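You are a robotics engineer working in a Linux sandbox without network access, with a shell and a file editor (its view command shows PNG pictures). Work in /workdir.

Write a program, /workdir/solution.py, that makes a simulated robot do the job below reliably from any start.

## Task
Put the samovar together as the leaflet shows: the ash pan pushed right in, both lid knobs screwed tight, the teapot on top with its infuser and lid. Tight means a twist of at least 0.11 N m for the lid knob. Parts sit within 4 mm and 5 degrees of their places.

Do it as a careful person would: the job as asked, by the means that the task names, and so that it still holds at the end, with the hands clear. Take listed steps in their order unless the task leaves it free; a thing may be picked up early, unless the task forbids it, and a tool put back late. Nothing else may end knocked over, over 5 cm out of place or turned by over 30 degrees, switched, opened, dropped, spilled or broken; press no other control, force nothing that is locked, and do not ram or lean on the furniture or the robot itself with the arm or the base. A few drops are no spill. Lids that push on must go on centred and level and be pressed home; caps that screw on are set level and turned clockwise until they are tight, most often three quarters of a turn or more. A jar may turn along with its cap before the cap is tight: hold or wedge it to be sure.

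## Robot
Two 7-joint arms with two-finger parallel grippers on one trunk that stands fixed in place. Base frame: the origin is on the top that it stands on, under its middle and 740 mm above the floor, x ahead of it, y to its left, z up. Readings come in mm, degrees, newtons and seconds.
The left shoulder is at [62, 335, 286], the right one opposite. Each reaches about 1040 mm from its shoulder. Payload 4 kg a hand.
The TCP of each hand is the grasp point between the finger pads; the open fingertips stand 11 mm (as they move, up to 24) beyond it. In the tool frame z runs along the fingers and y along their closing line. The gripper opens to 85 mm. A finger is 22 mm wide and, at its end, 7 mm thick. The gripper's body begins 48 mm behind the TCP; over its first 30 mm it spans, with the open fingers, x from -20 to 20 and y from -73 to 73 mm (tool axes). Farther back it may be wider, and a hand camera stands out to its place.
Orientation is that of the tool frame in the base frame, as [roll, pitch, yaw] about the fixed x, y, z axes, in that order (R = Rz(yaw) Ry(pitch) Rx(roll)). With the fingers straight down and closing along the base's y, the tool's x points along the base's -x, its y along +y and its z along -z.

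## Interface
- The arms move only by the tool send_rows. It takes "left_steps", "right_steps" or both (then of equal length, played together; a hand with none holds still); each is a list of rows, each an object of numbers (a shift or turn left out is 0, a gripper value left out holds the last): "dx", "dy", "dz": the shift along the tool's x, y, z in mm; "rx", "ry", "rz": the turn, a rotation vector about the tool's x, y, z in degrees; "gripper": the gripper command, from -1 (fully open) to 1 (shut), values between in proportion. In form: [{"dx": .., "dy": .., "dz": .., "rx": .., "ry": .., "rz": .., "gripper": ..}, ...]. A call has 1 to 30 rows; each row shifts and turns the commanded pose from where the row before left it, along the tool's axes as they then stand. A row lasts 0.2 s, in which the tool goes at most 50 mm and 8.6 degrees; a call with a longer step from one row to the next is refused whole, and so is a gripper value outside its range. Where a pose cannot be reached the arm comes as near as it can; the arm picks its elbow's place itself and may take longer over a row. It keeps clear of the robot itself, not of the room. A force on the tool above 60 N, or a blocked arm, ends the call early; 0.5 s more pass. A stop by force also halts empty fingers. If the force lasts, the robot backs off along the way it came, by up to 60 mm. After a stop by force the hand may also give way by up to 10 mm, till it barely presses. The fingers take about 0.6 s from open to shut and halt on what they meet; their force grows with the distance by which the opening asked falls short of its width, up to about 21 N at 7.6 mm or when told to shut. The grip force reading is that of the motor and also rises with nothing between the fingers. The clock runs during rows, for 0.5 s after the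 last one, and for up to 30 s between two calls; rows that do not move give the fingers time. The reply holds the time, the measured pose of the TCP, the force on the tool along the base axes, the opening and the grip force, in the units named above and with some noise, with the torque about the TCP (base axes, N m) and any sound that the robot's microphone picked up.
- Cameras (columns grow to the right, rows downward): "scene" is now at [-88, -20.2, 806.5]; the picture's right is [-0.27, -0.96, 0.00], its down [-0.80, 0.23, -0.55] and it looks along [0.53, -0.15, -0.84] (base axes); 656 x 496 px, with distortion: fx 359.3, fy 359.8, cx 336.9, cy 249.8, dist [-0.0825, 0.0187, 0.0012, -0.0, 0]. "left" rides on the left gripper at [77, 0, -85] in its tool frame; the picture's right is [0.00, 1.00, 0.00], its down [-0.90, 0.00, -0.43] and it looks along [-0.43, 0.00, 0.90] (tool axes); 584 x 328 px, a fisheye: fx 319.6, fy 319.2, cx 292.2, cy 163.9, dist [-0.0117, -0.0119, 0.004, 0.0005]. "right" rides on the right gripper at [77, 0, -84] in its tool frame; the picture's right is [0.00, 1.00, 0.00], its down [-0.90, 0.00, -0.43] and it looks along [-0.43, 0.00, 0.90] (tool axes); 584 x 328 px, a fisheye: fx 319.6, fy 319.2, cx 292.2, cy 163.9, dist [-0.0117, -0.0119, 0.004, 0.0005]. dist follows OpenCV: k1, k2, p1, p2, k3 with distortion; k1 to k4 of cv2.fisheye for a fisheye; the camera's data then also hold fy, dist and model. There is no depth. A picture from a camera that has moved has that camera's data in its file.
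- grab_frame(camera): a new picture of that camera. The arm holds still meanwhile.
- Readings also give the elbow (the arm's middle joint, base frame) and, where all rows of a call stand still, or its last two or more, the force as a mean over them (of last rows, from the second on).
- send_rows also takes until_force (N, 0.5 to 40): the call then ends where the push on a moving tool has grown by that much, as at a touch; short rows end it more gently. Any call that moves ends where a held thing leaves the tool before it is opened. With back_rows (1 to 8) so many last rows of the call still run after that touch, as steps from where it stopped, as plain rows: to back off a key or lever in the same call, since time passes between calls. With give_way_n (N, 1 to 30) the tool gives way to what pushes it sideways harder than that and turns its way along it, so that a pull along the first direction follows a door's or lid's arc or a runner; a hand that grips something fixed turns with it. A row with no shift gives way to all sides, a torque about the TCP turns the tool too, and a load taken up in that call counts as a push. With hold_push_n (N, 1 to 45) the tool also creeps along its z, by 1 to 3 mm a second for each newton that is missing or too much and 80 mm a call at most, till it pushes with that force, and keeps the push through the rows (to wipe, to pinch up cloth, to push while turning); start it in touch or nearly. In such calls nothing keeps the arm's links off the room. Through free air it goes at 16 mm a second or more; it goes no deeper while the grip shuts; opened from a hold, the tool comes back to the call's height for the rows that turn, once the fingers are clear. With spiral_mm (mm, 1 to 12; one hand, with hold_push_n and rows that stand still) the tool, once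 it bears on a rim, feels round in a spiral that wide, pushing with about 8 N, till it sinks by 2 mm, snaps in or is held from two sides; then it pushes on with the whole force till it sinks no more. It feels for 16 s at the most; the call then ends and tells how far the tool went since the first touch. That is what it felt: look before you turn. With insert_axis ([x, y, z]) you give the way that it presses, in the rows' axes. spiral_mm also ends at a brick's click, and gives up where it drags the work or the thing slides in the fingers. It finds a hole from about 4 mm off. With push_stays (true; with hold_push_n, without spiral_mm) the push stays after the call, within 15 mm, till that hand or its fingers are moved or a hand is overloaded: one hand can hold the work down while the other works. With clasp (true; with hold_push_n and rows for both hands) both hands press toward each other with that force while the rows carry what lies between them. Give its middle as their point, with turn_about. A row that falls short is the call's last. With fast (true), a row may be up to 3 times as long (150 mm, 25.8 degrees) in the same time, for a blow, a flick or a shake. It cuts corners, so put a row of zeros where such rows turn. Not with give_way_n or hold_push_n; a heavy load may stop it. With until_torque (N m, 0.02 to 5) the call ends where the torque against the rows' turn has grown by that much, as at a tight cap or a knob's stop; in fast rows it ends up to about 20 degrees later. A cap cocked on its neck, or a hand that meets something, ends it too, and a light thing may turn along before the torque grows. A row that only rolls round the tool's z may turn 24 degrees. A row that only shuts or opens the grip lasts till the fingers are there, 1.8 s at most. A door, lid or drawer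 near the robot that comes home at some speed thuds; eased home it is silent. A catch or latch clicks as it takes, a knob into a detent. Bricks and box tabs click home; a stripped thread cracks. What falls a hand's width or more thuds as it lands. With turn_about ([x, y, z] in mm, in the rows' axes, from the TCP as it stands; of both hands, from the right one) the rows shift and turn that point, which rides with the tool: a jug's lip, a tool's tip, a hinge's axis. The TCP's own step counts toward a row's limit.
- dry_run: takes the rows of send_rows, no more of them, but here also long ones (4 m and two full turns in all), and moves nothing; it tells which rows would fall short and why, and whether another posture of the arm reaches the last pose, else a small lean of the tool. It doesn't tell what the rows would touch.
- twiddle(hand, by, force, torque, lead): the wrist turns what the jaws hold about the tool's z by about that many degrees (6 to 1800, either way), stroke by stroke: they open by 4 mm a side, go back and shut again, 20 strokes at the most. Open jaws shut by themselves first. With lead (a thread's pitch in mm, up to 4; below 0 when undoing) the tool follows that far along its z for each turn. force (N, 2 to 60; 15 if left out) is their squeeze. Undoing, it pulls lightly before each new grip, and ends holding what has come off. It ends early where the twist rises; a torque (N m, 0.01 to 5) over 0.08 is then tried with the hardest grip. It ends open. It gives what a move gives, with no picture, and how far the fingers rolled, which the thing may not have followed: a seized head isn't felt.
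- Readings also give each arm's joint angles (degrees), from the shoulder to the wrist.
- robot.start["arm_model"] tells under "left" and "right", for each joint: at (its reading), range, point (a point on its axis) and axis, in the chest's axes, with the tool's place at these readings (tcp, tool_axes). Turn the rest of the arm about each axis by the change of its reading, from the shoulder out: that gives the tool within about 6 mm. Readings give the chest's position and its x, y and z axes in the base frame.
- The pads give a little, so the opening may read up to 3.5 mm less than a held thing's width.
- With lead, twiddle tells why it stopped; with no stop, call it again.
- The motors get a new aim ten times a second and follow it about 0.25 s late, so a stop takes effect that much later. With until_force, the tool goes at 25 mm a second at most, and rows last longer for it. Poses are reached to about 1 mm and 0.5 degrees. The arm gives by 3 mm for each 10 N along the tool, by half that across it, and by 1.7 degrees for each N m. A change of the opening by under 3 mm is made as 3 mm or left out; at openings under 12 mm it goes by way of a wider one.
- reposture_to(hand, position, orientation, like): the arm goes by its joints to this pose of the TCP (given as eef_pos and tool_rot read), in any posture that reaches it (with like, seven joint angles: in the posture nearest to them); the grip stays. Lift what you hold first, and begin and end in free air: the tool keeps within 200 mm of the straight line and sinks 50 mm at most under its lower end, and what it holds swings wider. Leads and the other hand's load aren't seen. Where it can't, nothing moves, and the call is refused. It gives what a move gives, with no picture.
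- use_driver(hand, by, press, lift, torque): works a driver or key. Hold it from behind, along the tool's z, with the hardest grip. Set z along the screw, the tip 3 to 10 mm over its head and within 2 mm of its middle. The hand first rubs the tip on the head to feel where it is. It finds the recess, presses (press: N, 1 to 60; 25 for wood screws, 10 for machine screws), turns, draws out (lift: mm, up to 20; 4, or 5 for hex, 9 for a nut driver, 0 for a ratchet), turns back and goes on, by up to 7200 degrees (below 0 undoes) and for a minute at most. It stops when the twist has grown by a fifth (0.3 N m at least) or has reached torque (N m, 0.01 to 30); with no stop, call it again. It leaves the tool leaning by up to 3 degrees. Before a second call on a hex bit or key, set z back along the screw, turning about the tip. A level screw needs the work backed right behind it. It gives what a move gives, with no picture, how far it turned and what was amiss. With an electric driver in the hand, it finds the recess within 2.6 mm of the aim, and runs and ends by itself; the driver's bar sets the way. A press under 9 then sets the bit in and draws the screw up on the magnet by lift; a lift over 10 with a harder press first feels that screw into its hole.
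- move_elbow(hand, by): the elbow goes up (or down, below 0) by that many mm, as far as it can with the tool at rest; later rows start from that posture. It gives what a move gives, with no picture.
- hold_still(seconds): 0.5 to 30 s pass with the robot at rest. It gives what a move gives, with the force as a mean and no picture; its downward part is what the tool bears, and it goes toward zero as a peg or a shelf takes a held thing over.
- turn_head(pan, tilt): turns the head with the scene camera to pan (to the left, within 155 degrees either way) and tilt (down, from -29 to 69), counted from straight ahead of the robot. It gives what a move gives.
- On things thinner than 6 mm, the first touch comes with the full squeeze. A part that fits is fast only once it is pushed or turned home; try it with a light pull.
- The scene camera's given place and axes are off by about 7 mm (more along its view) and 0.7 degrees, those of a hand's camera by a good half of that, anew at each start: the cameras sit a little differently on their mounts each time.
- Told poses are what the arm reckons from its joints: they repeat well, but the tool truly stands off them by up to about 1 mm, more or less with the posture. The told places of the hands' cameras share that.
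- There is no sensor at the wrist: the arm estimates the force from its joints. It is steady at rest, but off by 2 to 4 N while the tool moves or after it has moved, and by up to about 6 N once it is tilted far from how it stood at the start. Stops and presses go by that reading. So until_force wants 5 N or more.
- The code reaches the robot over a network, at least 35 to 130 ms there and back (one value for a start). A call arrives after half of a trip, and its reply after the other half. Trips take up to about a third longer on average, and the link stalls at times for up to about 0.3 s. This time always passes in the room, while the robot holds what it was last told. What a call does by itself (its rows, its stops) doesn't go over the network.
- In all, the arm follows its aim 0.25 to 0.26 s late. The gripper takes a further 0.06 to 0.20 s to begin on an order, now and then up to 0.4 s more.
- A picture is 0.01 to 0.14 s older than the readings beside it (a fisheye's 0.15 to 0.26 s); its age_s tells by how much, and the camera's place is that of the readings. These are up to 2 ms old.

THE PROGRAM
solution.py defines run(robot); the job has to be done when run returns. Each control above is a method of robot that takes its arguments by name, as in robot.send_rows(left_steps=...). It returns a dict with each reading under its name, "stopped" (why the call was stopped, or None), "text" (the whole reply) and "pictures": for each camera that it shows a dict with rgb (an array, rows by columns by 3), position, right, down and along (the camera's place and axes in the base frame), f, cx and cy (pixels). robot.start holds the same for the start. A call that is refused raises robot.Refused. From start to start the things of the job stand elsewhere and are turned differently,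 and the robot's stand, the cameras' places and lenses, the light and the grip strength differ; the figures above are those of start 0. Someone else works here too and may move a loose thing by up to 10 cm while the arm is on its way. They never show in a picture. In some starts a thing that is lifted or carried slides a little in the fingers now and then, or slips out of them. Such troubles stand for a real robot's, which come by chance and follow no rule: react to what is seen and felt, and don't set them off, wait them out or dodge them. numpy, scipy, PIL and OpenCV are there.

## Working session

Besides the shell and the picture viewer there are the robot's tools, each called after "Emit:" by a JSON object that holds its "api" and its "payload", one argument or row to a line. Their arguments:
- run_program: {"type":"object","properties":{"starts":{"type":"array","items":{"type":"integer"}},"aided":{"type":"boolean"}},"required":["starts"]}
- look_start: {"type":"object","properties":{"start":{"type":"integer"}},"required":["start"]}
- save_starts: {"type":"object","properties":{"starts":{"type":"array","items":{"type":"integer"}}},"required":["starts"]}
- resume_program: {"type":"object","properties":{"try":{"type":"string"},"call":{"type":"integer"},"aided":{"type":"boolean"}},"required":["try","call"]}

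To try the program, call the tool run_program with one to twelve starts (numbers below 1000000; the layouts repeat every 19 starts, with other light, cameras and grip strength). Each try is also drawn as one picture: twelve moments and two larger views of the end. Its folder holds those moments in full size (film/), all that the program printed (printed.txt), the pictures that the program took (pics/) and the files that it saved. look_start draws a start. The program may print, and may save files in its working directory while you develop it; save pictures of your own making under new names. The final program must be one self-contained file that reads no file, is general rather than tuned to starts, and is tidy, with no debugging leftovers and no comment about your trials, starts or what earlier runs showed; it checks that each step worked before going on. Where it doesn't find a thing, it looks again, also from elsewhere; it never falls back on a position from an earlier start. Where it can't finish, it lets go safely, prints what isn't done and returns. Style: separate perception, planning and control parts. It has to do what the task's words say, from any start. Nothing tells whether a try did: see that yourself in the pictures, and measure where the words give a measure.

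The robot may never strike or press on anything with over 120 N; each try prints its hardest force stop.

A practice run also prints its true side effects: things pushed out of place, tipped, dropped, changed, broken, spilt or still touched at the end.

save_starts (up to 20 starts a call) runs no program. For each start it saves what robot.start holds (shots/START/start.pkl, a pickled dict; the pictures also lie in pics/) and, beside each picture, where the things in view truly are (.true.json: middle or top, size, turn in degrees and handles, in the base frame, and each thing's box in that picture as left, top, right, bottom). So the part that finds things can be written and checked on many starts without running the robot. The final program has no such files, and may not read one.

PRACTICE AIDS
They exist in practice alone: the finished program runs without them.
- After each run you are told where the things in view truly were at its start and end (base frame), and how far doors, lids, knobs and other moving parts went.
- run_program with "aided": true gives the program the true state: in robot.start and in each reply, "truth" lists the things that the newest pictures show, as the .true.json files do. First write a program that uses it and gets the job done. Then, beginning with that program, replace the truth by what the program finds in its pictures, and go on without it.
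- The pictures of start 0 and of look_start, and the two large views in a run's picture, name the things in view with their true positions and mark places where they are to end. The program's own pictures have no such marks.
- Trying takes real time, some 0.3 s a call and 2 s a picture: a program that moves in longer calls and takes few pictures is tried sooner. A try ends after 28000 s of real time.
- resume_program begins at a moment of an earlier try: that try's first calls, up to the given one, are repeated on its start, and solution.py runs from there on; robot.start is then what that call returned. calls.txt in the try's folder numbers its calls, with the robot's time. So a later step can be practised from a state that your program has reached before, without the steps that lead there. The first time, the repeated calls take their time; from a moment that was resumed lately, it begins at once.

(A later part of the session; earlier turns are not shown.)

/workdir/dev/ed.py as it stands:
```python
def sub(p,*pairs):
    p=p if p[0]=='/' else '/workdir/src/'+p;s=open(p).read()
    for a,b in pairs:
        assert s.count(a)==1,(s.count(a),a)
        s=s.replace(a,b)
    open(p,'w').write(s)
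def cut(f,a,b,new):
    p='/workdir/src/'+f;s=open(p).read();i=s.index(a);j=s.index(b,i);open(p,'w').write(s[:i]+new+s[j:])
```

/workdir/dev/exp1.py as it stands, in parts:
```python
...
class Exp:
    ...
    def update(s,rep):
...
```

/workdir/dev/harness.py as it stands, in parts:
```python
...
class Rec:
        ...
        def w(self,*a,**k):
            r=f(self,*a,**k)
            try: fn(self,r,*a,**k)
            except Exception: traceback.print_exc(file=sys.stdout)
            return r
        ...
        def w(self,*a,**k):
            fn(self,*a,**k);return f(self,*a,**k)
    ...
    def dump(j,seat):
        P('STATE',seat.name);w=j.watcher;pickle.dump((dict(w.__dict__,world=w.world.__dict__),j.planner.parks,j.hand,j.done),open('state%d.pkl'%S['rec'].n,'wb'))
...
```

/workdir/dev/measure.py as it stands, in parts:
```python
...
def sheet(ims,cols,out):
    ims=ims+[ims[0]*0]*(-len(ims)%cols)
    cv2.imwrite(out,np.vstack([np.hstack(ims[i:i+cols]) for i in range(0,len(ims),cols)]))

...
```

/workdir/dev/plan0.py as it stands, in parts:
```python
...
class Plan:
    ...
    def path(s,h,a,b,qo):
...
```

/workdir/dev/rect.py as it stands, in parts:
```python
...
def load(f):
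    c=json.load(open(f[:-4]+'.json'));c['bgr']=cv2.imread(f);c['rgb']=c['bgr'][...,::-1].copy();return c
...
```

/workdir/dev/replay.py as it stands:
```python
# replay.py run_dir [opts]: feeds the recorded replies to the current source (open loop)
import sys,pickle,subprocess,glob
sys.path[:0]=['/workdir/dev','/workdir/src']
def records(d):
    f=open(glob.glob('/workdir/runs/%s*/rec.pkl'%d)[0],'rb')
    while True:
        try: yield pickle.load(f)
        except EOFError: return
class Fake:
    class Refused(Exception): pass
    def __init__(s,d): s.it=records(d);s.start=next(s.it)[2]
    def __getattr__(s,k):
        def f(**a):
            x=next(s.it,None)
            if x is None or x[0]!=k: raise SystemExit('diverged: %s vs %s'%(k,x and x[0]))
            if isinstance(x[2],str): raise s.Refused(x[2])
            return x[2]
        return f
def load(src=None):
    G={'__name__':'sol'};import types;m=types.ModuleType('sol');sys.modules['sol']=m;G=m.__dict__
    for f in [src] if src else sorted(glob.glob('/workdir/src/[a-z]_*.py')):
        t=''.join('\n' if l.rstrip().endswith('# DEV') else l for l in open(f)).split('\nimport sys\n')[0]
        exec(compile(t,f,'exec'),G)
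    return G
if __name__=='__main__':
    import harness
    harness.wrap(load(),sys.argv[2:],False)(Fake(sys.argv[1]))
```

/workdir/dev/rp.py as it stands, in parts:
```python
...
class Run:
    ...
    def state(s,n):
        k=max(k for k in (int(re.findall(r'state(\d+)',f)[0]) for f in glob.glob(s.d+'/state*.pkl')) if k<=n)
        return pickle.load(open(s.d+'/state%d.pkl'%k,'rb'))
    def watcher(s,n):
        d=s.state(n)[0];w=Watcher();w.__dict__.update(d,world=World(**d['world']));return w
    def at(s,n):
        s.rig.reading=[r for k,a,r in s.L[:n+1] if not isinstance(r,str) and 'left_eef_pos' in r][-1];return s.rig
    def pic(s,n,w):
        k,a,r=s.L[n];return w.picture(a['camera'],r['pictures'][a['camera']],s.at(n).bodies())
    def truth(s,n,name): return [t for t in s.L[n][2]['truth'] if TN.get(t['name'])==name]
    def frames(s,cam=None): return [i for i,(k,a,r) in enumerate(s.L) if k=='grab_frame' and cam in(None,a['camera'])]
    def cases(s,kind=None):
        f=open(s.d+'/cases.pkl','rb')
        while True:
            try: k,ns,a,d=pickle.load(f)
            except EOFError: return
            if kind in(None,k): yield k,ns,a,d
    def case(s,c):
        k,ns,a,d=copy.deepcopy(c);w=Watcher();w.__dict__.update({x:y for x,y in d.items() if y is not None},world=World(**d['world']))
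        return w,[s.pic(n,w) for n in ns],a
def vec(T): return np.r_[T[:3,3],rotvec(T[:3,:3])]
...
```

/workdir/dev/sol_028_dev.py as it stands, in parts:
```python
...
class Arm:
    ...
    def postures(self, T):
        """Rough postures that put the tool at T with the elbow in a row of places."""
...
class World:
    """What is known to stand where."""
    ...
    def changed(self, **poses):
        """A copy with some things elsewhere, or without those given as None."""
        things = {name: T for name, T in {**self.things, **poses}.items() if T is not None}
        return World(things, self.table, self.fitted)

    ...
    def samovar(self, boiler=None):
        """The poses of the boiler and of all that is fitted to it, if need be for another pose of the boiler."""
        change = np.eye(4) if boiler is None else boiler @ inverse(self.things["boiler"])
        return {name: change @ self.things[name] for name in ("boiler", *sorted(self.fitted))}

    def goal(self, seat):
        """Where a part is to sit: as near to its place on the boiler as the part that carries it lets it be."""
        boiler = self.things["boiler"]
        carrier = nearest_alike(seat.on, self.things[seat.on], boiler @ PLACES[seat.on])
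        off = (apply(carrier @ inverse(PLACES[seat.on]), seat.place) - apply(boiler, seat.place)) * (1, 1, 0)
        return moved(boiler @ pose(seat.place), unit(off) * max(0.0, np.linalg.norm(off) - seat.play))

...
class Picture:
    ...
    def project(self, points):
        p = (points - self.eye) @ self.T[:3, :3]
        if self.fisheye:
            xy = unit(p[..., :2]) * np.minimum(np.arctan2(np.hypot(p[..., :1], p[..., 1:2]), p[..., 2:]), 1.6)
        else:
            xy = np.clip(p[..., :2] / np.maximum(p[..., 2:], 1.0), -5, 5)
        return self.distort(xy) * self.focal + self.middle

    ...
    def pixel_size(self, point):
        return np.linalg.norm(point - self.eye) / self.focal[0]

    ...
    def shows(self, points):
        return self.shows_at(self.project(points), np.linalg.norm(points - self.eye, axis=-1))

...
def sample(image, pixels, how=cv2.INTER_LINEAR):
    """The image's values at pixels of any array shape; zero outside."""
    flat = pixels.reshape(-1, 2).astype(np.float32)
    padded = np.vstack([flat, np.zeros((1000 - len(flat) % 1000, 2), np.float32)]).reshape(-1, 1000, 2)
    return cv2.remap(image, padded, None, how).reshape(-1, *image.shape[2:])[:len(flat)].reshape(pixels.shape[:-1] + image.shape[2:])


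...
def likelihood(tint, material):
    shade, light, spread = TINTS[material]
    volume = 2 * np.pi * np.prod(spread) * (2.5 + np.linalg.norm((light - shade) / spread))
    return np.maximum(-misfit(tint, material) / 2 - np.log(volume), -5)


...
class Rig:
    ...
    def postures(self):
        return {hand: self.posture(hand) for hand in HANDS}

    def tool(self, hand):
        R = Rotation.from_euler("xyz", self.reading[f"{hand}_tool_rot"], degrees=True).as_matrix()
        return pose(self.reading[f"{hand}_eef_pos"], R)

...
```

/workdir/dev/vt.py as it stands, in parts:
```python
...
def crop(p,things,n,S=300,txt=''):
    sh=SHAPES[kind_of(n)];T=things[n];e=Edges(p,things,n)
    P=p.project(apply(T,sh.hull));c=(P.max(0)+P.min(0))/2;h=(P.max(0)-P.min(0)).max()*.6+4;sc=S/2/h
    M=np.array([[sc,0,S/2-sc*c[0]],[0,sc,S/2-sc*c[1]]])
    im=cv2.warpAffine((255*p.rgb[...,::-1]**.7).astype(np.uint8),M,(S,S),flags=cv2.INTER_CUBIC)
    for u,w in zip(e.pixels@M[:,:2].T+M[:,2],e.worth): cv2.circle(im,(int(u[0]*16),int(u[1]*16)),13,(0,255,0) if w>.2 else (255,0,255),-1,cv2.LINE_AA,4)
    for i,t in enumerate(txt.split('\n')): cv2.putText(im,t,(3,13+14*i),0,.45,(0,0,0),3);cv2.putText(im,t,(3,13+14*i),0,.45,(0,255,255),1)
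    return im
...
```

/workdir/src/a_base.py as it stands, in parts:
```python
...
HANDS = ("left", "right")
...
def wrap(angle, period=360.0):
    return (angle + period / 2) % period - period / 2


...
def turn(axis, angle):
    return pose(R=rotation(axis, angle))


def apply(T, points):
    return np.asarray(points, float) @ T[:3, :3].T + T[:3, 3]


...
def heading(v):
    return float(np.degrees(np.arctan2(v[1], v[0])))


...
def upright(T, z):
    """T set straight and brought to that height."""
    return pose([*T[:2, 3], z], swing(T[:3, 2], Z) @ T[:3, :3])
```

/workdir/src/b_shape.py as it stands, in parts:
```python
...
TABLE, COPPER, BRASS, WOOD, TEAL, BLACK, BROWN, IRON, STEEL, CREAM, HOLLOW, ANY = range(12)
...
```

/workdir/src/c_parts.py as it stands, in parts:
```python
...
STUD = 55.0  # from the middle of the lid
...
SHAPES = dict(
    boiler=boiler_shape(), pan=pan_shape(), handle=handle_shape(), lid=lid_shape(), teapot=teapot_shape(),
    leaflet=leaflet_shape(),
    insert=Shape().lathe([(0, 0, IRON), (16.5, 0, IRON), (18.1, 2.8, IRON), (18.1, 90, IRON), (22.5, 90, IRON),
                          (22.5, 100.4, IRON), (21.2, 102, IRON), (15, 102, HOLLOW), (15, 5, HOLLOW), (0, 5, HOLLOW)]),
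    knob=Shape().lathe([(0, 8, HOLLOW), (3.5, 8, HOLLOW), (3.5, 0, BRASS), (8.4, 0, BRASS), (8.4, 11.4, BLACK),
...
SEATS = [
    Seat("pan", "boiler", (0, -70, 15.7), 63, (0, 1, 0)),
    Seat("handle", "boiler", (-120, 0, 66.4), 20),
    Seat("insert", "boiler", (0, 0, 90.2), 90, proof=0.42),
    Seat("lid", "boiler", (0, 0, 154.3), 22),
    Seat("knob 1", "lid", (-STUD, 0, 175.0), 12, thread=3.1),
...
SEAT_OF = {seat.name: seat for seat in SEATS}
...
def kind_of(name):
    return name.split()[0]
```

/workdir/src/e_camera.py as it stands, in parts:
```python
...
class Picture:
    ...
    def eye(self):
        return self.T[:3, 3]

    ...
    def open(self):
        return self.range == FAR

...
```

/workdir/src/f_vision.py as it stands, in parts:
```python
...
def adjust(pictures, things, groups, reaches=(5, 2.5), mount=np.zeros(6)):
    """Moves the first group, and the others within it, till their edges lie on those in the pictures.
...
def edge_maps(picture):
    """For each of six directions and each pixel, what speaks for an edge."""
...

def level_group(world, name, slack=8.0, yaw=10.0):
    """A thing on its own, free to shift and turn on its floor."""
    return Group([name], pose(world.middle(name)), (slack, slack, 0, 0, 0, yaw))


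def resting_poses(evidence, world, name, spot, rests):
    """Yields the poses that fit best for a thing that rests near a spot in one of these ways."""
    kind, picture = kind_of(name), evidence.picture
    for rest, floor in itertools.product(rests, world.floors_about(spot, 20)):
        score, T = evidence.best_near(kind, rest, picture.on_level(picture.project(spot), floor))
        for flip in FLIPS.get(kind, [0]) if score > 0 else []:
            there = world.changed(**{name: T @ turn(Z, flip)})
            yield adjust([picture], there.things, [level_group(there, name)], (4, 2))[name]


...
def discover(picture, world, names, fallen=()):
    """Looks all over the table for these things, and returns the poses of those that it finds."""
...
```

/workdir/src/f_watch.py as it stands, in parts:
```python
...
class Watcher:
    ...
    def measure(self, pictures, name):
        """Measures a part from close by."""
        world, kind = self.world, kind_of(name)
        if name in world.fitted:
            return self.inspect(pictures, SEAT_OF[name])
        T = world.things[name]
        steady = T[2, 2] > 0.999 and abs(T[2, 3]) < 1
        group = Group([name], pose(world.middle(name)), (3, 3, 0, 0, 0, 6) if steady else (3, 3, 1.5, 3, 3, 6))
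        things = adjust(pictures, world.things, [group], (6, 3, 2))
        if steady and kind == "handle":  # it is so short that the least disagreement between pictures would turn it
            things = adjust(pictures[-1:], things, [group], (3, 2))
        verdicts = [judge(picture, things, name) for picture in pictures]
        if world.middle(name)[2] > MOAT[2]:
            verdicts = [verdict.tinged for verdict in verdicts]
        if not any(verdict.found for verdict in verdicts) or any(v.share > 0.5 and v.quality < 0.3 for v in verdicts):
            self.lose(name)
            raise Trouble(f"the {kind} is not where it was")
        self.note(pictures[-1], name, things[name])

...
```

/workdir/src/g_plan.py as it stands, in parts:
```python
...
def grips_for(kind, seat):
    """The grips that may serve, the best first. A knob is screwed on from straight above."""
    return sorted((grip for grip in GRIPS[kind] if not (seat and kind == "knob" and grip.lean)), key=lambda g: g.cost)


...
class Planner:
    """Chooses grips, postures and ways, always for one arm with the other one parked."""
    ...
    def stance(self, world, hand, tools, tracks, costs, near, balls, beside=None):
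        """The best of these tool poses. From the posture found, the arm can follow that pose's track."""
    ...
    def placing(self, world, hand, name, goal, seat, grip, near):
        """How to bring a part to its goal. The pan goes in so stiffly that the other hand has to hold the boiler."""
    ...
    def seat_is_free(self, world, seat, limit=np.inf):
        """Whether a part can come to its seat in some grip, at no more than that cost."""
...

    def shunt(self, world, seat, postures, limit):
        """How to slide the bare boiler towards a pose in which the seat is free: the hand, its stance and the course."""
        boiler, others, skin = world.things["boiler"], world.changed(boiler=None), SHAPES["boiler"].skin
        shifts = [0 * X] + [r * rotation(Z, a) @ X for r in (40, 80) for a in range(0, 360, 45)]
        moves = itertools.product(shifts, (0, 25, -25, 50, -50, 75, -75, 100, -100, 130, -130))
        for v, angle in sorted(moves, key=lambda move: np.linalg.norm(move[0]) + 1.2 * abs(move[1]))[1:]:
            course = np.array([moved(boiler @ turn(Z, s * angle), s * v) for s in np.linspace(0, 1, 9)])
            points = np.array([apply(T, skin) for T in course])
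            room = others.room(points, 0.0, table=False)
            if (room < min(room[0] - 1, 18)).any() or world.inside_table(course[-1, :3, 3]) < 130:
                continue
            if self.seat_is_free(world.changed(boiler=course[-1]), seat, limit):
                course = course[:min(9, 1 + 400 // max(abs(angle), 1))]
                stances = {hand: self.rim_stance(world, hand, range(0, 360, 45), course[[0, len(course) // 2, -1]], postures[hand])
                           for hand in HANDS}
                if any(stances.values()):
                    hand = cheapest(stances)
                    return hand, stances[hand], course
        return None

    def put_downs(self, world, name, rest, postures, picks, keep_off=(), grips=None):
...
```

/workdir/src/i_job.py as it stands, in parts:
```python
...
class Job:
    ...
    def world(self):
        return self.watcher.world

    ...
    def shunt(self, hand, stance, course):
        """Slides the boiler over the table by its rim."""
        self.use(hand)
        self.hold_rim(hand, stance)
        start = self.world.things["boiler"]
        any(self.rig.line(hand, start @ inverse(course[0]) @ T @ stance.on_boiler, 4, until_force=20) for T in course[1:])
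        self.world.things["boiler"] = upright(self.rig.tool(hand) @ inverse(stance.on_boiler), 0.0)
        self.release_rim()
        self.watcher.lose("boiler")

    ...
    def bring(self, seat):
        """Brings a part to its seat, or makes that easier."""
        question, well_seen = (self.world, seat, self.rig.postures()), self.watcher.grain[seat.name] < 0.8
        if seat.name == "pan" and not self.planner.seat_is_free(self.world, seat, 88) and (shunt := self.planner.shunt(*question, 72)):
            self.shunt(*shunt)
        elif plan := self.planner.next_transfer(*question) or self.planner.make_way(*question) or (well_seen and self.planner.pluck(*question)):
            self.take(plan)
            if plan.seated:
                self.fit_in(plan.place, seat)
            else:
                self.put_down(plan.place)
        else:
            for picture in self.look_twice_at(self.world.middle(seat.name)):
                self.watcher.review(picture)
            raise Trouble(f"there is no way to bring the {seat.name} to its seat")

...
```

```bash
cd /workdir; W=170 dev/l 034_start223 0 205 | grep " lid\|'lid" | head; echo; W=170 dev/l 034_start227 195 640 | grep -v "LOOK AT\|sight sam\|measure knob" | awk '!/in fingers knob/ || ++c%4==1' | head -70
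```

```text
[179] TAKE lid right seat lean 0 w 55.3 cost 23 [70 19 0 128 0 34 -102] [64 47 0 48 0 85 -151]
[186] measure lid [163.9 -39.3 15.7] 1.00/0.76/0.90 0.95/0.62/0.90 <lid [-0.1 -1.3 -0.3] yaw -31.2 tilt 0.0/0>
[194] in fingers lid [0 0.02 1.14 0 0 0.85] 0.85/0.55/0.82 op 54.3 <lid [0.6 0.2 -0.1] yaw -31.6 tilt 0.2/0>
[196] in fingers lid [0 0.38 0.16 0 0 2.77] 0.84/0.65/0.82 op 54.3 <lid [0 -0.6 -0.2] yaw -31.6 tilt 0.1/0>
[200] inserted lid short -0.7
[205] inspect lid off [0.72 -0.06 0 0 0 0.09] 0.89/0.62/0.85 0.96/0.61/0.85 <lid [0.7 -0.8 0] yaw -34.2 tilt 0.0/0>

[195] inserted insert short -0.2
[200] inspect insert off [0.8 0.96 0 0 0 0] 0.79/0.85/0.99 0.83/0.77/0.98 <insert [0 0 0.2] tilt 0.0/0>
[201] TAKE lid left seat lean 15 w 55.3 cost 30 [64 39 -15 93 1 61 145] [23 8 0 113 -13 68 131]
[207] Trouble: the lid lies otherwise than planned
[208] TAKE lid left seat lean 0 w 55.3 cost 20 [81 28 0 110 0 42 146] [36 2 0 118 0 60 22]
[214] measure lid [120.8 -75.6 15.8] 0.92/0.76/0.91 0.78/0.70/0.85 <lid [-0.2 -2.6 -0.2] yaw 86.7 tilt 0.0/0>
[224] in fingers lid [0 -0.15 0.56 -0.01 0 -6.46] 0.84/0.68/0.78 op 55.6 <lid [0.5 -1.5 0.3] yaw 83.3 tilt 0.2/1>
[226] in fingers lid [0 -0.11 0.72 -0.01 0 -5.99] 0.84/0.47/0.76 op 55.6 <lid [0 -1.4 1.1] yaw 83.5 tilt 0.1/0>
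[230] inserted lid short 0.2
[235] inspect lid off [-0.24 0.01 0 0 0 0.13] 0.88/0.72/0.79 0.95/0.69/0.76 <lid [0.2 -1.8 0.1] yaw 88.5 tilt 0.0/0>
[236] TAKE knob 1 left table [180 -128] lean 90 w 21.4 cost 60 [61 59 0 48 0 73 85] [75 36 0 98 0 46 -45]
[242] Trouble: the knob is not where it was
[244] review scene changed ['knob 1 61'] missing []
[244] TAKE knob 1 left table [180 -128] lean 90 w 21.4 cost 52 [66 55 0 57 0 68 75] [75 36 0 98 0 46 -45]
[258] in fingers knob 1 [0 -0.24 -0.19 0 0 0] 0.88/0.94/0.91 op 21.6 <knob 1 [-0.6 -1.9 0] tilt 89.6/89>
[266] TAKE knob 1 left table [192 -120] lean 60 w 21.4 cost 68 [62 55 0 66 -16 84 -29] [38 60 -11 85 -41 77 144]
[289] TAKE knob 1 left seat lean 0 w 21.4 cost 10 [76 34 0 98 0 48 149] [47 0 0 118 0 62 146]
[311] in fingers knob 1 [0 -0.17 0.12 0 0 0] 0.88/0.70/0.67 op 21.6 <knob 1 [0.6 -2.5 0.4] tilt 0.1/0>
[312] Trouble: the knob 1 does not find its seat
[317] Trouble: stopped (left hand): the held thing left the tool; the commanded pose is now the measured one
[327] inspect lid off [-0.35 -0.6 0 0 0 5.39] 0.85/0.82/0.84 0.92/0.72/0.80 <lid [0.1 -1.9 0.1] yaw -86.0 tilt 0.0/0>
[328] TAKE lid left seat lean 0 w 55.3 cost 4 [37 1 0 114 0 66 -74] [37 3 0 118 0 60 -69]
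[334] inspect lid off [-0.42 -0.35 0 0 0 4.79] 0.96/0.72/0.89 0.88/0.71/0.86 <lid [0 -1.7 0.1] yaw -86.6 tilt 0.0/0>
[341] in fingers lid [0 -0.15 -0.66 0 0 -0.04] 0.85/0.67/0.84 op 55.9 <lid [0.5 -1.3 0.3] yaw -86.4 tilt 0.1/0>
[343] in fingers lid [0 0.09 -0.21 0 0 -1.01] 0.86/0.62/0.80 op 55.9 <lid [0.4 -1.2 -0.5] yaw -86.4 tilt 0.1/0>
[347] inserted lid short -0.2
[352] inspect lid off [1.54 0.07 0 0 0 3.77] 0.88/0.74/0.84 0.95/0.73/0.85 <lid [0.5 -1.6 0.1] yaw 88.5 tilt 0.0/0>
[352] Trouble: the lid does not sit right
[356] inspect lid off [1.93 -0.07 0 0 0 -0.47] 0.96/0.74/0.86 0.96/0.71/0.75 <lid [0.6 -1.9 0.1] yaw 84.6 tilt 0.0/0>
[357] TAKE knob 1 left seat lean 0 w 21.4 cost 12 [-21 25 0 116 0 39 36] [47 0 0 118 0 62 41]
[379] Trouble: the knob 1 does not find its seat
[394] in fingers knob 1 [-0.01 -0.23 2.64 0 0 -0] 0.89/0.92/0.96 op 21.6 <knob 1 [0.8 -2.1 3.5] tilt 0.2/0>
[405] inspect lid off [2.03 -0.18 0 0 0 -19.7] 0.97/0.76/0.85 0.91/0.83/0.83 <lid [0.9 -2.1 0.1] yaw 65.2 tilt 0.0/0>
[406] TAKE lid left seat lean 0 w 55.3 cost 8 [37 1 0 114 0 66 -48] [37 3 0 117 0 60 112]
[412] inspect lid off [1.96 0.55 0 0 0 -18.84] 0.95/0.72/0.84 0.88/0.71/0.81 <lid [0.4 -1.5 0.1] yaw 66.1 tilt 0.0/0>
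[422] in fingers lid [0 -0.16 -0.21 0 0 1.95] 0.85/0.69/0.83 op 55.6 <lid [0.6 -1.7 -0.6] yaw 66.1 tilt 0.1/0>
[424] in fingers lid [0 -0.04 -0.38 0 0 -1.86] 0.85/0.56/0.82 op 55.6 <lid [1.2 -1.4 -0.5] yaw 66.1 tilt 0.1/0>
[428] inserted lid short -0.1
[433] inspect lid off [0.66 -0.15 0 0 0 0.13] 0.89/0.75/0.87 0.95/0.75/0.86 <lid [0.4 -1.8 0.1] yaw 66.1 tilt 0.0/0>
[434] TAKE knob 1 left seat lean 0 w 21.4 cost 8 [24 38 0 90 0 52 111] [47 0 0 118 0 62 116]
[456] Trouble: the knob 1 does not find its seat
[471] in fingers knob 1 [0 -0.06 6.41 0 0 0] 0.92/0.92/0.96 op 21.6 <knob 1 [0.7 -1.4 7.7] tilt 0.1/0>
[482] inspect lid off [0.07 -0.14 0 0 0 -23.02] 0.89/0.85/0.88 0.95/0.77/0.82 <lid [0.2 -1.9 0.1] yaw 42.9 tilt 0.0/0>
[483] TAKE lid left seat lean 0 w 55.3 cost 9 [37 1 0 114 0 66 -45] [37 3 0 117 0 60 112]
[489] inspect lid off [0.54 -0.02 0 0 0 -22.68] 0.96/0.68/0.81 0.89/0.73/0.79 <lid [0.5 -1.5 0.1] yaw 43.2 tilt 0.0/0>
[499] in fingers lid [0 0.15 0.01 0 0 -2.75] 0.84/0.71/0.83 op 54.4 <lid [0.7 -1.2 -0.1] yaw 44.2 tilt 0.0/0>
[501] in fingers lid [0 0.02 0.03 0 0 -2.91] 0.84/0.63/0.82 op 54.4 <lid [0.8 -1.2 -0.1] yaw 44.1 tilt 0.0/1>
[505] inserted lid short 0.9
[510] inspect lid off [0.92 0.58 0 0 0 1.53] 0.89/0.71/0.87 0.96/0.69/0.89 <lid [0.7 -2.4 0.1] yaw 48.5 tilt 0.0/0>
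[511] TAKE knob 1 left seat lean 0 w 21.4 cost 8 [27 37 0 92 0 51 123] [47 0 0 118 0 62 116]
[533] Trouble: the knob 1 does not find its seat
[548] in fingers knob 1 [0 -0.14 -0.7 0 0 0] 0.88/0.93/0.97 op 21.6 <knob 1 [1.5 -1.8 0] tilt 0.1/0>
[559] inspect lid off [0.54 -0.02 0 0 0 -18.98] 0.89/0.83/0.83 0.95/0.73/0.75 <lid [0.8 -2.5 0.1] yaw 27.9 tilt 0.0/0>
[560] TAKE lid left seat lean 0 w 55.3 cost 5 [37 1 0 114 0 66 -94] [37 3 0 117 0 60 -113]
[567] inspect lid off [0.35 0.23 0 0 0 -24.67] 0.96/0.76/0.87 0.88/0.75/0.87 <lid [0.5 -2.4 0.1] yaw 22.2 tilt 0.0/0>
[574] in fingers lid [0 0.06 0.16 0 0 -0.01] 0.84/0.75/0.84 op 55.6 <lid [0.2 -1.7 0.9] yaw 22.7 tilt 0.1/0>
[576] in fingers lid [0 -0.17 -0.46 0 0 -0.13] 0.84/0.64/0.85 op 55.6 <lid [0.5 -2 -0.3] yaw 22.2 tilt 0.2/0>
[580] inserted lid short -0.2
[585] inspect lid off [0.64 0.58 0 0 0 -22.65] 0.88/0.87/0.94 0.96/0.82/0.94 <lid [0.8 -1.7 0.1] yaw 0.9 tilt 0.0/0>
[585] Trouble: the lid does not sit right
[589] inspect lid off [-0.27 0.09 0 0 0 -23.36] 0.97/0.88/0.89 0.96/0.87/0.86 <lid [0.9 -1.9 0.1] yaw 0.8 tilt 0.0/0>
[590] TAKE lid left seat lean 0 w 55.3 cost 6 [37 1 1 114 0 66 90] [37 3 0 117 0 60 67]
[597] inspect lid off [0.24 0.21 0 0 0 -23.57] 0.95/0.81/0.90 0.88/0.79/0.91 <lid [1.2 -1.5 0.1] yaw 0.5 tilt 0.0/0>
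[604] in fingers lid [0 -0.56 -0.32 0 0 -0.15] 0.84/0.75/0.77 op 54.0 <lid [0.4 -2 0.4] yaw -0.0 tilt 0.2/0>
[606] in fingers lid [0 -0.44 -0.56 0 0 -0.13] 0.84/0.70/0.76 op 54.0 <lid [-0.1 -1.5 -0] yaw 0.5 tilt 0.2/0>
[610] inserted lid short -0.1
[615] inspect lid off [0.43 0.73 0 0 0 0.76] 0.88/0.76/0.78 0.95/0.71/0.77 <lid [1 -1.5 0.1] yaw 0.6 tilt 0.0/0>
[616] TAKE knob 1 left seat lean 0 w 21.4 cost 8 [24 38 0 90 0 52 66] [47 0 0 118 0 62 71]
[637] inserted knob 1 short 2.8
[638] twiddle [245.9 131.2 214.6] [19 3 -28 123 2 54 158] {'stopped': None, 'time_s': 1270.3, 'fingers rolled': 1030.0, 'strokes': 6}
```

```bash
cd /workdir; sed -n 1,100p src/f_vision.py; ls -d runs/*/rec.pkl | cut -d/ -f2 | cut -c1-3 | uniq -c | tr '\n' ' '
```

```text
from e_camera import *  # DEV


class Faces:
    """Samples of one thing's surface that a picture should show, and the share of the thing that they are."""

    def __init__(self, picture, things, name):
        shape, T = SHAPES[kind_of(name)], things[name]
        corners = picture.project(apply(T, shape.skin))
        low, high = corners.min(0) - 2, corners.max(0) + 2
        self.step = max(1.0, np.sqrt(np.prod(high - low) / 1000))
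        pixels = np.mgrid[low[0]:high[0]:self.step, low[1]:high[1]:self.step].reshape(2, -1).T
        rays = picture.rays(pixels)
        depth, material, _ = shape.cast(apply(inverse(T), picture.eye), rays @ T[:3, :3])
        hit = np.flatnonzero(np.isfinite(depth))
        others = {each: pose for each, pose in things.items() if each != name}
        seen = hit[(cast_all(others, picture.eye, rays[hit])[0] > depth[hit] - 2) & picture.shows_at(pixels[hit], depth[hit])]
        self.points, self.pixels = picture.eye + rays[seen] * depth[seen, None], pixels[seen]
        self.material, self.share = material[seen], len(seen) / max(len(hit), 1)
        self.area = len(seen) * self.step ** 2


class Edges:
    """Samples of one thing's edges that a picture should show."""

    def __init__(self, picture, things, name, spacing=None):
        shape, T, eye = SHAPES[kind_of(name)], things[name], picture.eye
        size = picture.pixel_size(apply(T, shape.centre))
        points, tangents = shape.edges(apply(inverse(T), eye), size * (spacing or np.clip(shape.radius / size / 20, 1.5, 4)))
        points, tangents = apply(T, points), tangents @ T[:3, :3].T
        sides = np.cross(unit(points - eye), tangents)
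        keep = picture.shows(points) & (np.linalg.norm(sides, axis=1) > 0.3)
        points, tangents, sides = points[keep], tangents[keep], unit(sides[keep])
        rays = unit(np.vstack([unit(points - eye) + way * sides for way in (-3e-4, 3e-4)]))
        depth, material, normal, _ = (np.array(np.split(each, 2)) for each in cast_all(things, eye, rays))
        depth = depth - np.linalg.norm(points - eye, axis=1)
        sharp = (np.abs(depth[0] - depth[1]) > 3) | (material[0] != material[1])
        keep = (depth.max(0) > -1.5) & (np.abs(depth.min(0)) < 5) & (sharp | (np.sum(normal[0] * normal[1], 1) < 0.7))
        self.materials, self.worth = material[:, keep], np.where(sharp, CONTRAST[material[0], material[1]], 0.15)[keep]
        self.lay(picture, points[keep], tangents[keep])

    def lay(self, picture, points, tangents):
        """Finds where the samples lie in the picture and how they run there."""
        self.picture, self.points, self.pixels = picture, points, picture.project(points)
        sides = unit(np.cross(points - picture.eye, tangents))
        self.along = unit(picture.project(points + 0.01 * tangents) - self.pixels)
        across = (picture.project(points + 0.01 * sides) - self.pixels) / 0.01
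        across -= self.along * np.sum(across * self.along, 1, keepdims=True)
        self.across, self.slopes = unit(across), sides * np.linalg.norm(across, axis=1, keepdims=True)
        self.direction = np.round(np.arctan2(across[:, 1], across[:, 0]) * 6 / np.pi).astype(int) % 6

    def matches(self, reach):
        """Where steps in colour lie across each sample, in pixels, and how much each looks like that edge."""
        picture, s = self.picture, np.arange(-reach - 1.5, reach + 1.51, 0.5)
        line = self.pixels[:, None] + self.across[:, None] * s[:, None]
        lines = np.array([sample(picture.light, line + k * self.along[:, None]) for k in (-1, 0, 1)])
        light = lines.mean(0)
        step = np.linalg.norm(light[:, 2:] - light[:, :-2], axis=2)
        slant = np.linalg.norm(lines[2] - lines[0], axis=2)[:, 3:-3] / 2
        before, peak, after = step[:, 1:-3], step[:, 2:-2], step[:, 3:-1]
        strength = (peak - slant) / (light[:, 3:-3].mean(2) + 0.005) ** 0.55
        shown = picture.shows_at(line[:, 3:-3], np.linalg.norm(self.points - picture.eye, axis=1)[:, None])
        strength *= (peak >= before) & (peak > after) & shown
        tint = sample(picture.tints, line)
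        colours = suits(tint[:, :-6], self.materials[0, :, None]) + suits(tint[:, 6:], self.materials[1, :, None])
        offsets = s[3:-3] + np.clip(0.25 * (before - after) / np.minimum(before - 2 * peak + after, -1e-9), -0.3, 0.3)
        return offsets, np.clip((strength - 0.03) / 0.2, 0, 2) ** 0.7 * (0.3 + 0.35 * colours)

    def rates(self, pivot):
        """How many pixels the samples move for each shift and turn of the pivot's frame."""
        turning = np.radians(np.cross(self.points - pivot[:3, 3], self.slopes))
        return np.hstack([self.slopes @ pivot[:3, :3], turning @ pivot[:3, :3]])


class PadEdges(Edges):
    """Samples of the edges of the finger pads, as the hand's own camera sees them."""

    def __init__(self, picture):
        lines = PAD_LINES + (0, picture.opening / 2, finger_tip(picture.opening))
        lines = apply(picture.tool, np.vstack([lines, lines * (1, -1, 1)]))
        points, tangents = along_lines(lines, 1.0)
        self.materials, self.worth = np.full((2, len(points)), ANY), np.ones(len(points))
        self.lay(picture.unmasked(), points, tangents)


@dataclass
class Group:
    """Things that move as one, and how far they may be off in shifts and turns of the pivot's frame."""
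    names: list
    pivot: np.ndarray
    freedom: tuple
    focus: float = np.inf  # edges farther than this from the pivot count little


def screw(x):
    return pose(x[:3], Rotation.from_rotvec(x[3:], degrees=True).as_matrix())


def adjust(pictures, things, groups, reaches=(5, 2.5), mount=np.zeros(6)):
    """Moves the first group, and the others within it, till their edges lie on those in the pictures.
      1 009       1 010       1 012       1 015       1 016       1 017       2 018       1 019       4 020       4 021       4 022       6 024       9 025      10 026      12 027      12 028      10 030       1 031       1 032       1 033      12 034 
```

```bash
cd /workdir; cat > dev/lidset.py <<'E'
from rp import *
import os
out=[]
for d in sorted(glob.glob('/workdir/runs/034_*')+glob.glob('/workdir/runs/028_*')+glob.glob('/workdir/runs/027_*')+glob.glob('/workdir/runs/030_*')):
    R=Run(os.path.basename(d));seen=set()
    for c in R.cases('measure'):
        if c[2][0]!='lid': continue
        f='lid' in c[3]['world']['fitted']
        if f in seen: continue
        t=R.truth(c[1][-1],'lid')
        if not t: continue
        seen.add(f);w,ps,a=R.case(c)
        try: w.measure(ps,'lid')
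        except Trouble: continue
        out.append((d[-3:],f,w.world,ps,t[0]['yaw']))
pickle.dump(out,open('/tmp/lidset.pkl','wb'));print(len(out))
ims=[]
for d,f,W,ps,y in out:
    if d in('223','227'):
        for p in ps: ims.append(crop(p,W.things,'lid'))
sheet(ims,4)
E
dev/py dev/lidset.py; ls -la /tmp/lidset.pkl; grep -n "def likelihood" -A22 src/e_camera.py
```

```text
80
-rw-r--r-- 1 agent agent 1226329333 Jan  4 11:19 /tmp/lidset.pkl
171:def likelihood(tint, material):
172-    shade, light, spread = TINTS[material]
173-    volume = 2 * np.pi * np.prod(spread) * (2.5 + np.linalg.norm((light - shade) / spread))
174-    return np.maximum(-misfit(tint, material) / 2 - np.log(volume), -5)
175-
176-
177-def table_white(rgb):
178-    """The table's colour among these samples: the commonest of the pale, bright ones."""
179-    t = tints(rgb, np.ones(3))
180-    rgb = rgb[np.abs(t[:, :2]).max(1) < max(0.25, np.percentile(np.abs(t[:, :2]).max(1), 5))]
181-    white = np.median(rgb[rgb.mean(1) >= np.percentile(rgb.mean(1), 50)], 0)
182-    t = tints(rgb, white)
183-    return np.median(rgb[(np.abs(t[:, :2]).max(1) < 0.08) & (np.abs(t[:, 2]) < 0.3)], 0)
184-
185-
186-def find_table(pictures):
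187-    """The rectangle that holds most of what looks like the table: its pose, with x lengthwise, and half sizes."""
188-    cell, reach = 8.0, 1400
189-    grid = np.mgrid[-reach:reach:cell, -reach:reach:cell, 0:1].transpose(1, 2, 3, 0)[:, :, 0]
190-    ahead = (np.abs(grid[..., 0] - 250) < 250) & (np.abs(grid[..., 1]) < 300)
191-    votes, counts = np.zeros((2, *grid.shape[:2]), np.float32)
192-    for picture in pictures:
193-        seen, rgb = picture.shows(grid), sample(cv2.blur(picture.rgb, (3, 3)), picture.project(grid))
```

View /tmp/m.png

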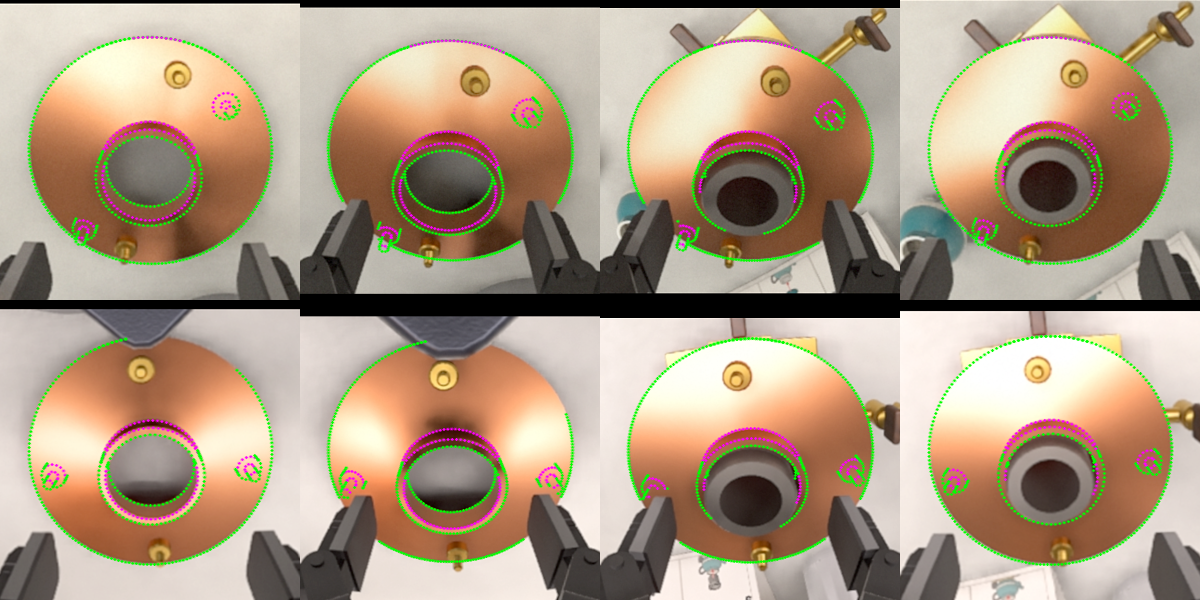

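```bash
cd /workdir; cat > /tmp/t.py <<'E'
from rp import *
S=pickle.load(open('/tmp/lidset.pkl','rb'))
yaws=np.arange(-90,90,2.)
pts=np.array([(x+r*np.cos(a),r*np.sin(a),z) for x in(-STUD,STUD) for r,z in((4.5,19.9),(4.5,14),(1,26)) for a in np.arange(8)*np.pi/4])
res=[]
for d,f,W,ps,y in S:
    T=W.things['lid'];P=np.array([apply(T@turn(Z,a),pts) for a in yaws])
    A=B=0
    for p in ps:
        px=p.project(P);sh=p.shows(P);t=sample(p.tints,px)
        A=A+(np.clip((likelihood(t,BRASS)-likelihood(t,COPPER))/2,0,1)*sh).mean(1)
        busy=cv2.GaussianBlur(edge_maps(p).max(0)+.25,(0,0),2/p.pixel_size(T[:3,3]))
        B=B+(sample(busy,px)*sh*np.clip((likelihood(t,BRASS)-likelihood(t,COPPER))/2+.3,0,1)).mean(1)
    err=wrap(heading(T[:3,0])+yaws-y,180)
    r=[]
    for s in (A,B): r+=[err[s.argmax()],s[np.abs(err)<6].max(),s[np.abs(err)>16].max()]
    res.append(r)
res=np.array(res)
for k in (0,3):
    print(np.abs(res[:,k]).max(),np.sort(res[:,k+1])[:5],np.sort(res[:,k+2])[-5:],np.sort(res[:,k+2]/res[:,k+1])[-5:])
E
dev/py /tmp/t.py
```

```text
2.6499567786167972 [1.12 1.26 1.31 1.36 1.39] [1.15 1.15 1.16 1.16 1.16] [0.81 0.85 0.89 0.89 0.9 ]
2.6499567786167972 [0.73 0.81 0.84 0.95 0.97] [0.09 0.1  0.13 0.14 0.16] [0.09 0.1  0.1  0.11 0.14]
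```

```bash
cd /workdir; cat > /tmp/e.py <<'E'
from ed import *
sub('f_vision.py',("""def level_group(""",'''def turned_to_studs(pictures, lid):
    """The lid's pose, turned so that its studs are where the pictures show brass with edges on the smooth copper."""
    poses, scores = [lid @ turn(Z, yaw) for yaw in sorted(range(-90, 90, 2), key=abs)], 0.0
    marks = [(x + r * np.cos(a), r * np.sin(a), z) for x in (-STUD, STUD) for r, z in ((4.5, 14), (4.5, 20), (1, 26))
             for a in np.radians(range(0, 360, 45))]
    points = np.array([apply(T, marks) for T in poses])
    for picture in pictures:
        busy = cv2.GaussianBlur(edge_maps(picture).max(0) + 0.25, (0, 0), 2 / picture.pixel_size(lid[:3, 3]))
        brass = np.clip((likelihood(picture.tints, BRASS) - likelihood(picture.tints, COPPER)) / 2 + 0.3, 0, 1)
        scores += (sample(np.float32(busy * brass), picture.project(points)) * picture.shows(points)).mean(1)
    return poses[scores.argmax()]


def level_group('''),("""            yield adjust([picture], there.things, [level_group(there, name)], (4, 2))[name]
""","""            fitted = adjust([picture], there.things, [level_group(there, name)], (4, 2))[name]
            yield turned_to_studs([picture], fitted) if kind == "lid" else fitted
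"""))
sub('f_watch.py',("""        world, kind = self.world, kind_of(name)
        if name in world.fitted:
""","""        world, kind = self.world, kind_of(name)
        if kind == "lid" and "knob" not in map(kind_of, world.fitted):
            world.things[name] = turned_to_studs(pictures, world.things[name])
        if name in world.fitted:
"""))
E
dev/py /tmp/e.py; cat > /tmp/t.py <<'E'
from rp import *
import os
errs=[];e2=[];e3=[]
for d in sorted(glob.glob('/workdir/runs/034_*')+glob.glob('/workdir/runs/028_*')):
    R=Run(os.path.basename(d));seen=set()
    for c in R.cases('measure'):
        if c[2][0]!='lid': continue
        f='lid' in c[3]['world']['fitted']
        t=R.truth(c[1][-1],'lid')
        if f in seen or not t: continue
        seen.add(f);w,ps,a=R.case(c)
        if not f:
            T=discover(ps[0],w.world.changed(lid=None),['lid']).get('lid');e2.append(99 if T is None else wrap(heading(T[:3,0])-t[0]['yaw'],180))
            n=[n for n in R.frames('scene') if n<c[1][0]][-1];tt=R.truth(n,'lid')
            T=discover(R.pic(n,w),w.world.changed(lid=None),['lid']).get('lid');e3.append(99 if T is None or not tt else wrap(heading(T[:3,0])-tt[0]['yaw'],180))
        try: w.measure(ps,'lid')
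        except Trouble: continue
        errs.append(wrap(heading(w.world.things['lid'][:3,0])-t[0]['yaw'],180))
print(np.round(errs,1));print(np.round(e2));print(np.round(e3))
E
dev/py /tmp/t.py; rm /tmp/lidset.pkl
```

```text
[-0.4 -0.1  0.5  0.5  0.6 -0.1 -0.2 -0.3  0.5 -0.3 -0.2 -0.1  0.4 -0.1 -0.4 -0.  -0.5 -0.1  0.4  0.8  0.3 -0.5  0.6 -0.2 -0.1 -0.1  0.2 -0.5  0.2 -0.1  0.1 -1.2  1.1  0.  -0.1 -0.1 -0.2 -0.5 -0.1  0.4  0.5 -0.3]
[-0.  0.  0.  1.  0.  0.  0. -0. -0.  1.  0. -0. -0.  0.  2. -1. -1.  1. -0.  0. -1.]
[  0.   1.  -1.  -0. -90.  -1.  14.  -0.   2.   1.   0.  -1.  -1.   1.   0.   2.   0.  -0.   0.   0.   0.]
```

```bash
cd /workdir; cat > /tmp/e.py <<'E'
from ed import *
cut('g_plan.py','    def shunt(self','        shifts = [0 * X]','''    def seats_are_free(self, world, seats, limit):
        """Whether these parts can come to their seats in turn. Only the first has to get past the loose ones."""
        for seat in seats:
            if not self.seat_is_free(world, seat, limit):
                return False
            things = world.changed(**{each.name: None for each in seats if each.name not in world.fitted}).things
            world = World({**things, seat.name: world.goal(seat)}, world.table, world.fitted | {seat.name})
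        return True

    def shunt(self, world, seats, postures):
        """How to slide the open boiler to where these seats are free, if they aren't: the hand, its stance and the course."""
        if "lid" in world.fitted or self.seats_are_free(world, seats, AWKWARD):
            return None
        boiler, others, skin = world.things["boiler"], world.changed(**dict.fromkeys(world.samovar())), SHAPES["boiler"].skin
''')
sub('g_plan.py',("self.seat_is_free(world.changed(boiler=course[-1]), seat, limit)","self.seats_are_free(world.changed(**world.samovar(course[-1])), seats, AWKWARD - 16)"),
("BULK = ","AWKWARD = 88.0  # the cost of a seat from which on the boiler had better stand elsewhere\nBULK = "))
sub('i_job.py',("""        if seat.name == "pan" and not self.planner.seat_is_free(self.world, seat, 88) and (shunt := self.planner.shunt(*question, 72)):
""","""        if shunt := self.planner.shunt(self.world, [SEAT_OF[name] for name in self.undone], self.rig.postures()):
"""),("""        self.world.things["boiler"] = upright(self.rig.tool(hand) @ inverse(stance.on_boiler), 0.0)
""","""        self.world.things.update(self.world.samovar(upright(self.rig.tool(hand) @ inverse(stance.on_boiler), 0.0)))
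"""))
E
dev/py /tmp/e.py; cat > /tmp/t.py <<'E'
from rp import *
import time,os
def costs(pl,world):
    out=[]
    for seat in SEATS:
        c=min((g.cost+p.cost for g,h in itertools.product(grips_for(kind_of(seat.name),seat)[:40],HANDS) if (p:=pl.placing(world,h,seat.name,world.goal(seat),seat,g,pl.parks[h]))),default=999)
        out.append(int(c))
        things = world.changed(**{each.name: None for each in SEATS if each.name not in world.fitted}).things
        world = World({**things, seat.name: world.goal(seat)}, world.table, world.fitted | {seat.name})
    return out
for d,n in (('034_start224',62),('034_start225',53),('034_start228',0),('034_start221',0),('034_start230',0)):
    R=Run(d);n=min(k for k in (int(re.findall(r'state(\d+)',f)[0]) for f in glob.glob(R.d+'/state*.pkl')) if k>=n)
    w=R.watcher(n);rig=R.at(n);pl=Planner(rig.arms);pl.parks=R.state(n)[1];t=time.time()
    print(d,n,w.world.things['boiler'][:2,3],pl.seats_are_free(w.world,SEATS,88),time.time()-t,costs(pl,w.world));t=time.time()
    s=pl.shunt(w.world,SEATS,rig.postures());print(time.time()-t,s and (s[0],s[2][-1][:2,3],vec(inverse(s[2][0])@s[2][-1]),costs(pl,w.world.changed(boiler=s[2][-1]))))
E
dev/py /tmp/t.py
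```

```text
034_start224 69 [247.9  288.95] False 0.2941598892211914 [68, 999, 19, 9, 20, 8, 11, 7, 14, 6]
6.995101690292358 ('left', array([247.9 , 248.95]), array([ 25.38, -30.92,   0.  ,  -0.  ,   0.  , -25.  ]), [71, 32, 19, 7, 15, 7, 10, 7, 15, 7])
034_start225 75 [172.1  206.53] False 0.8862743377685547 [37, 14, 17, 10, 7, 999, 8, 9, 16, 9]
1.6355490684509277 ('right', array([172.1 , 206.53]), array([  0.,   0.,   0.,  -0.,   0., -25.]), [38, 15, 17, 9, 7, 26, 11, 9, 16, 9])
034_start228 30 [ 421.95 -200.18] False 0.0016274452209472656 [999, 14, 15, 5, 6, 4, 6, 6, 14, 6]
0.6367506980895996 ('right', array([ 421.95, -200.18]), array([ 0.,  0.,  0.,  0.,  0., 50.]), [62, 11, 15, 5, 5, 7, 6, 6, 14, 6])
034_start221 30 [392.76 145.83] False 0.16374826431274414 [999, 14, 14, 6, 6, 6, 6, 6, 14, 6]
0.8231728076934814 ('right', array([421.04, 174.12]), array([ -1.57,  39.97,  -0.  ,  -0.  ,   0.  , -25.  ]), [52, 14, 14, 6, 6, 6, 6, 6, 14, 6])
034_start230 31 [295.12 124.9 ] False 0.20949912071228027 [999, 15, 15, 7, 7, 6, 6, 6, 14, 7]
0.8527922630310059 ('left', array([295.12, 124.9 ]), array([  0.,   0.,   0.,  -0.,  -0., -25.]), [69, 15, 15, 7, 7, 6, 6, 6, 14, 7])
```

```bash
cd /workdir; cat > /tmp/e.py <<'E'
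from ed import *
sub('g_plan.py',("""        boiler, others, skin = world.things["boiler"], world.changed(**dict.fromkeys(world.samovar())), SHAPES["boiler"].skin
""","""        boiler, others = world.things["boiler"], world.changed(**dict.fromkeys(world.samovar()))
        skin = np.vstack([apply(T, SHAPES[name].skin) for name, T in world.samovar(np.eye(4)).items()])
"""),("""                    return hand, stances[hand], course
        return None
""","""                    return hand, stances[hand], course
        return self.shunt(world, seats[:1], postures) if len(seats) > 1 else None
"""))
E
dev/py /tmp/e.py; dev/py /tmp/t.py | cut -c1-150; W=170 dev/l 034_start226 355 375 | head -20; W=170 dev/l 034_start229 262 292 | head; W=170 dev/l 034_start223 60 82 | head -12
```

```text
034_start224 69 [247.9  288.95] False 0.3154637813568115 [68, 999, 19, 9, 20, 8, 11, 7, 14, 6]
6.856506824493408 ('left', array([247.9 , 248.95]), array([ 25.38, -30.92,   0.  ,  -0.  ,   0.  , -25.  ]), [71, 32, 19, 7, 15, 7, 10, 7, 15, 7])
034_start225 75 [172.1  206.53] False 0.7532780170440674 [37, 14, 17, 10, 7, 999, 8, 9, 16, 9]
1.4943418502807617 ('right', array([172.1 , 206.53]), array([  0.,   0.,   0.,  -0.,   0., -25.]), [38, 15, 17, 9, 7, 26, 11, 9, 16, 9])
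034_start228 30 [ 421.95 -200.18] False 0.0014195442199707031 [999, 14, 15, 5, 6, 4, 6, 6, 14, 6]
0.5713109970092773 ('right', array([ 421.95, -200.18]), array([ 0.,  0.,  0.,  0.,  0., 50.]), [62, 11, 15, 5, 5, 7, 6, 6, 14, 6])
034_start221 30 [392.76 145.83] False 0.1437513828277588 [999, 14, 14, 6, 6, 6, 6, 6, 14, 6]
0.7313530445098877 ('right', array([421.04, 174.12]), array([ -1.57,  39.97,  -0.  ,  -0.  ,   0.  , -25.  ]), [52, 14, 14, 6, 6, 6, 6, 6, 14, 6])
034_start230 31 [295.12 124.9 ] False 0.1888871192932129 [999, 15, 15, 7, 7, 6, 6, 6, 14, 7]
0.6927220821380615 ('left', array([295.12, 124.9 ]), array([  0.,   0.,   0.,  -0.,  -0., -25.]), [69, 15, 15, 7, 7, 6, 6, 6, 14, 7])
[356] measure teapot [611.3 512.6 35.6] 1.00/0.42/0.97 1.00/0.80/0.98 <teapot [1.3 -0.4 -0.4] yaw 0.2 tilt 0.0/0>
[363] repo left at [579.1 448.2 307.7] err [214.1 159.5 -15.3] F [0.5 -0.2 2.2] op 0.0 thud stopped (left hand): the held thing left the tool; the commanded pose (ar
[363] Trouble: stopped (left hand): the held thing left the tool; the commanded pose is now the measured one
[364] LOOK AT [570 465 12]
[366] review left changed ['teapot 148'] missing []
[366] TAKE teapot left seat lean 60 w 51.6 cost 71 [-33 67 -11 57 -26 95 3] [-49 9 0 128 -53 83 141]
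[373] measure teapot [513.5 315.1 40] 1.00/0.78/0.95 1.00/0.78/0.95 <teapot [1.5 1.1 0] yaw -0.1 tilt 100.4/100>
[268] Trouble: there is no way to bring the knob 2 to its seat
[269] TAKE knob 2 left table [375 25] lean 0 w 26.71206058100561 cost 18 [71 52 0 63 0 65 9] [44 33 0 105 0 42 -3]
[275] measure knob 2 [257.9 -255 11] 1.00/0.68/0.94 1.00/0.62/0.95 <knob 2 [0.9 0 -0] tilt 90.5/90>
[290] Trouble: the knob is not where it was
[291] TAKE knob 2 right table [166 129] lean 45 w 21.4 cost 65 [79 54 0 84 40 73 37] [53 59 -12 69 -21 86 141]
[68] Trouble: the pan is not where it was
[70] review scene changed ['pan 49'] missing []
[70] LOOK AT [449.17 143.35 12.54]
[77] Trouble: there is no way to bring the pan to its seat
[78] TAKE pan right seat lean 45 w 14 cost 63 [22 45 0 110 -83 42 144] [27 61 0 60 -42 81 126]
```

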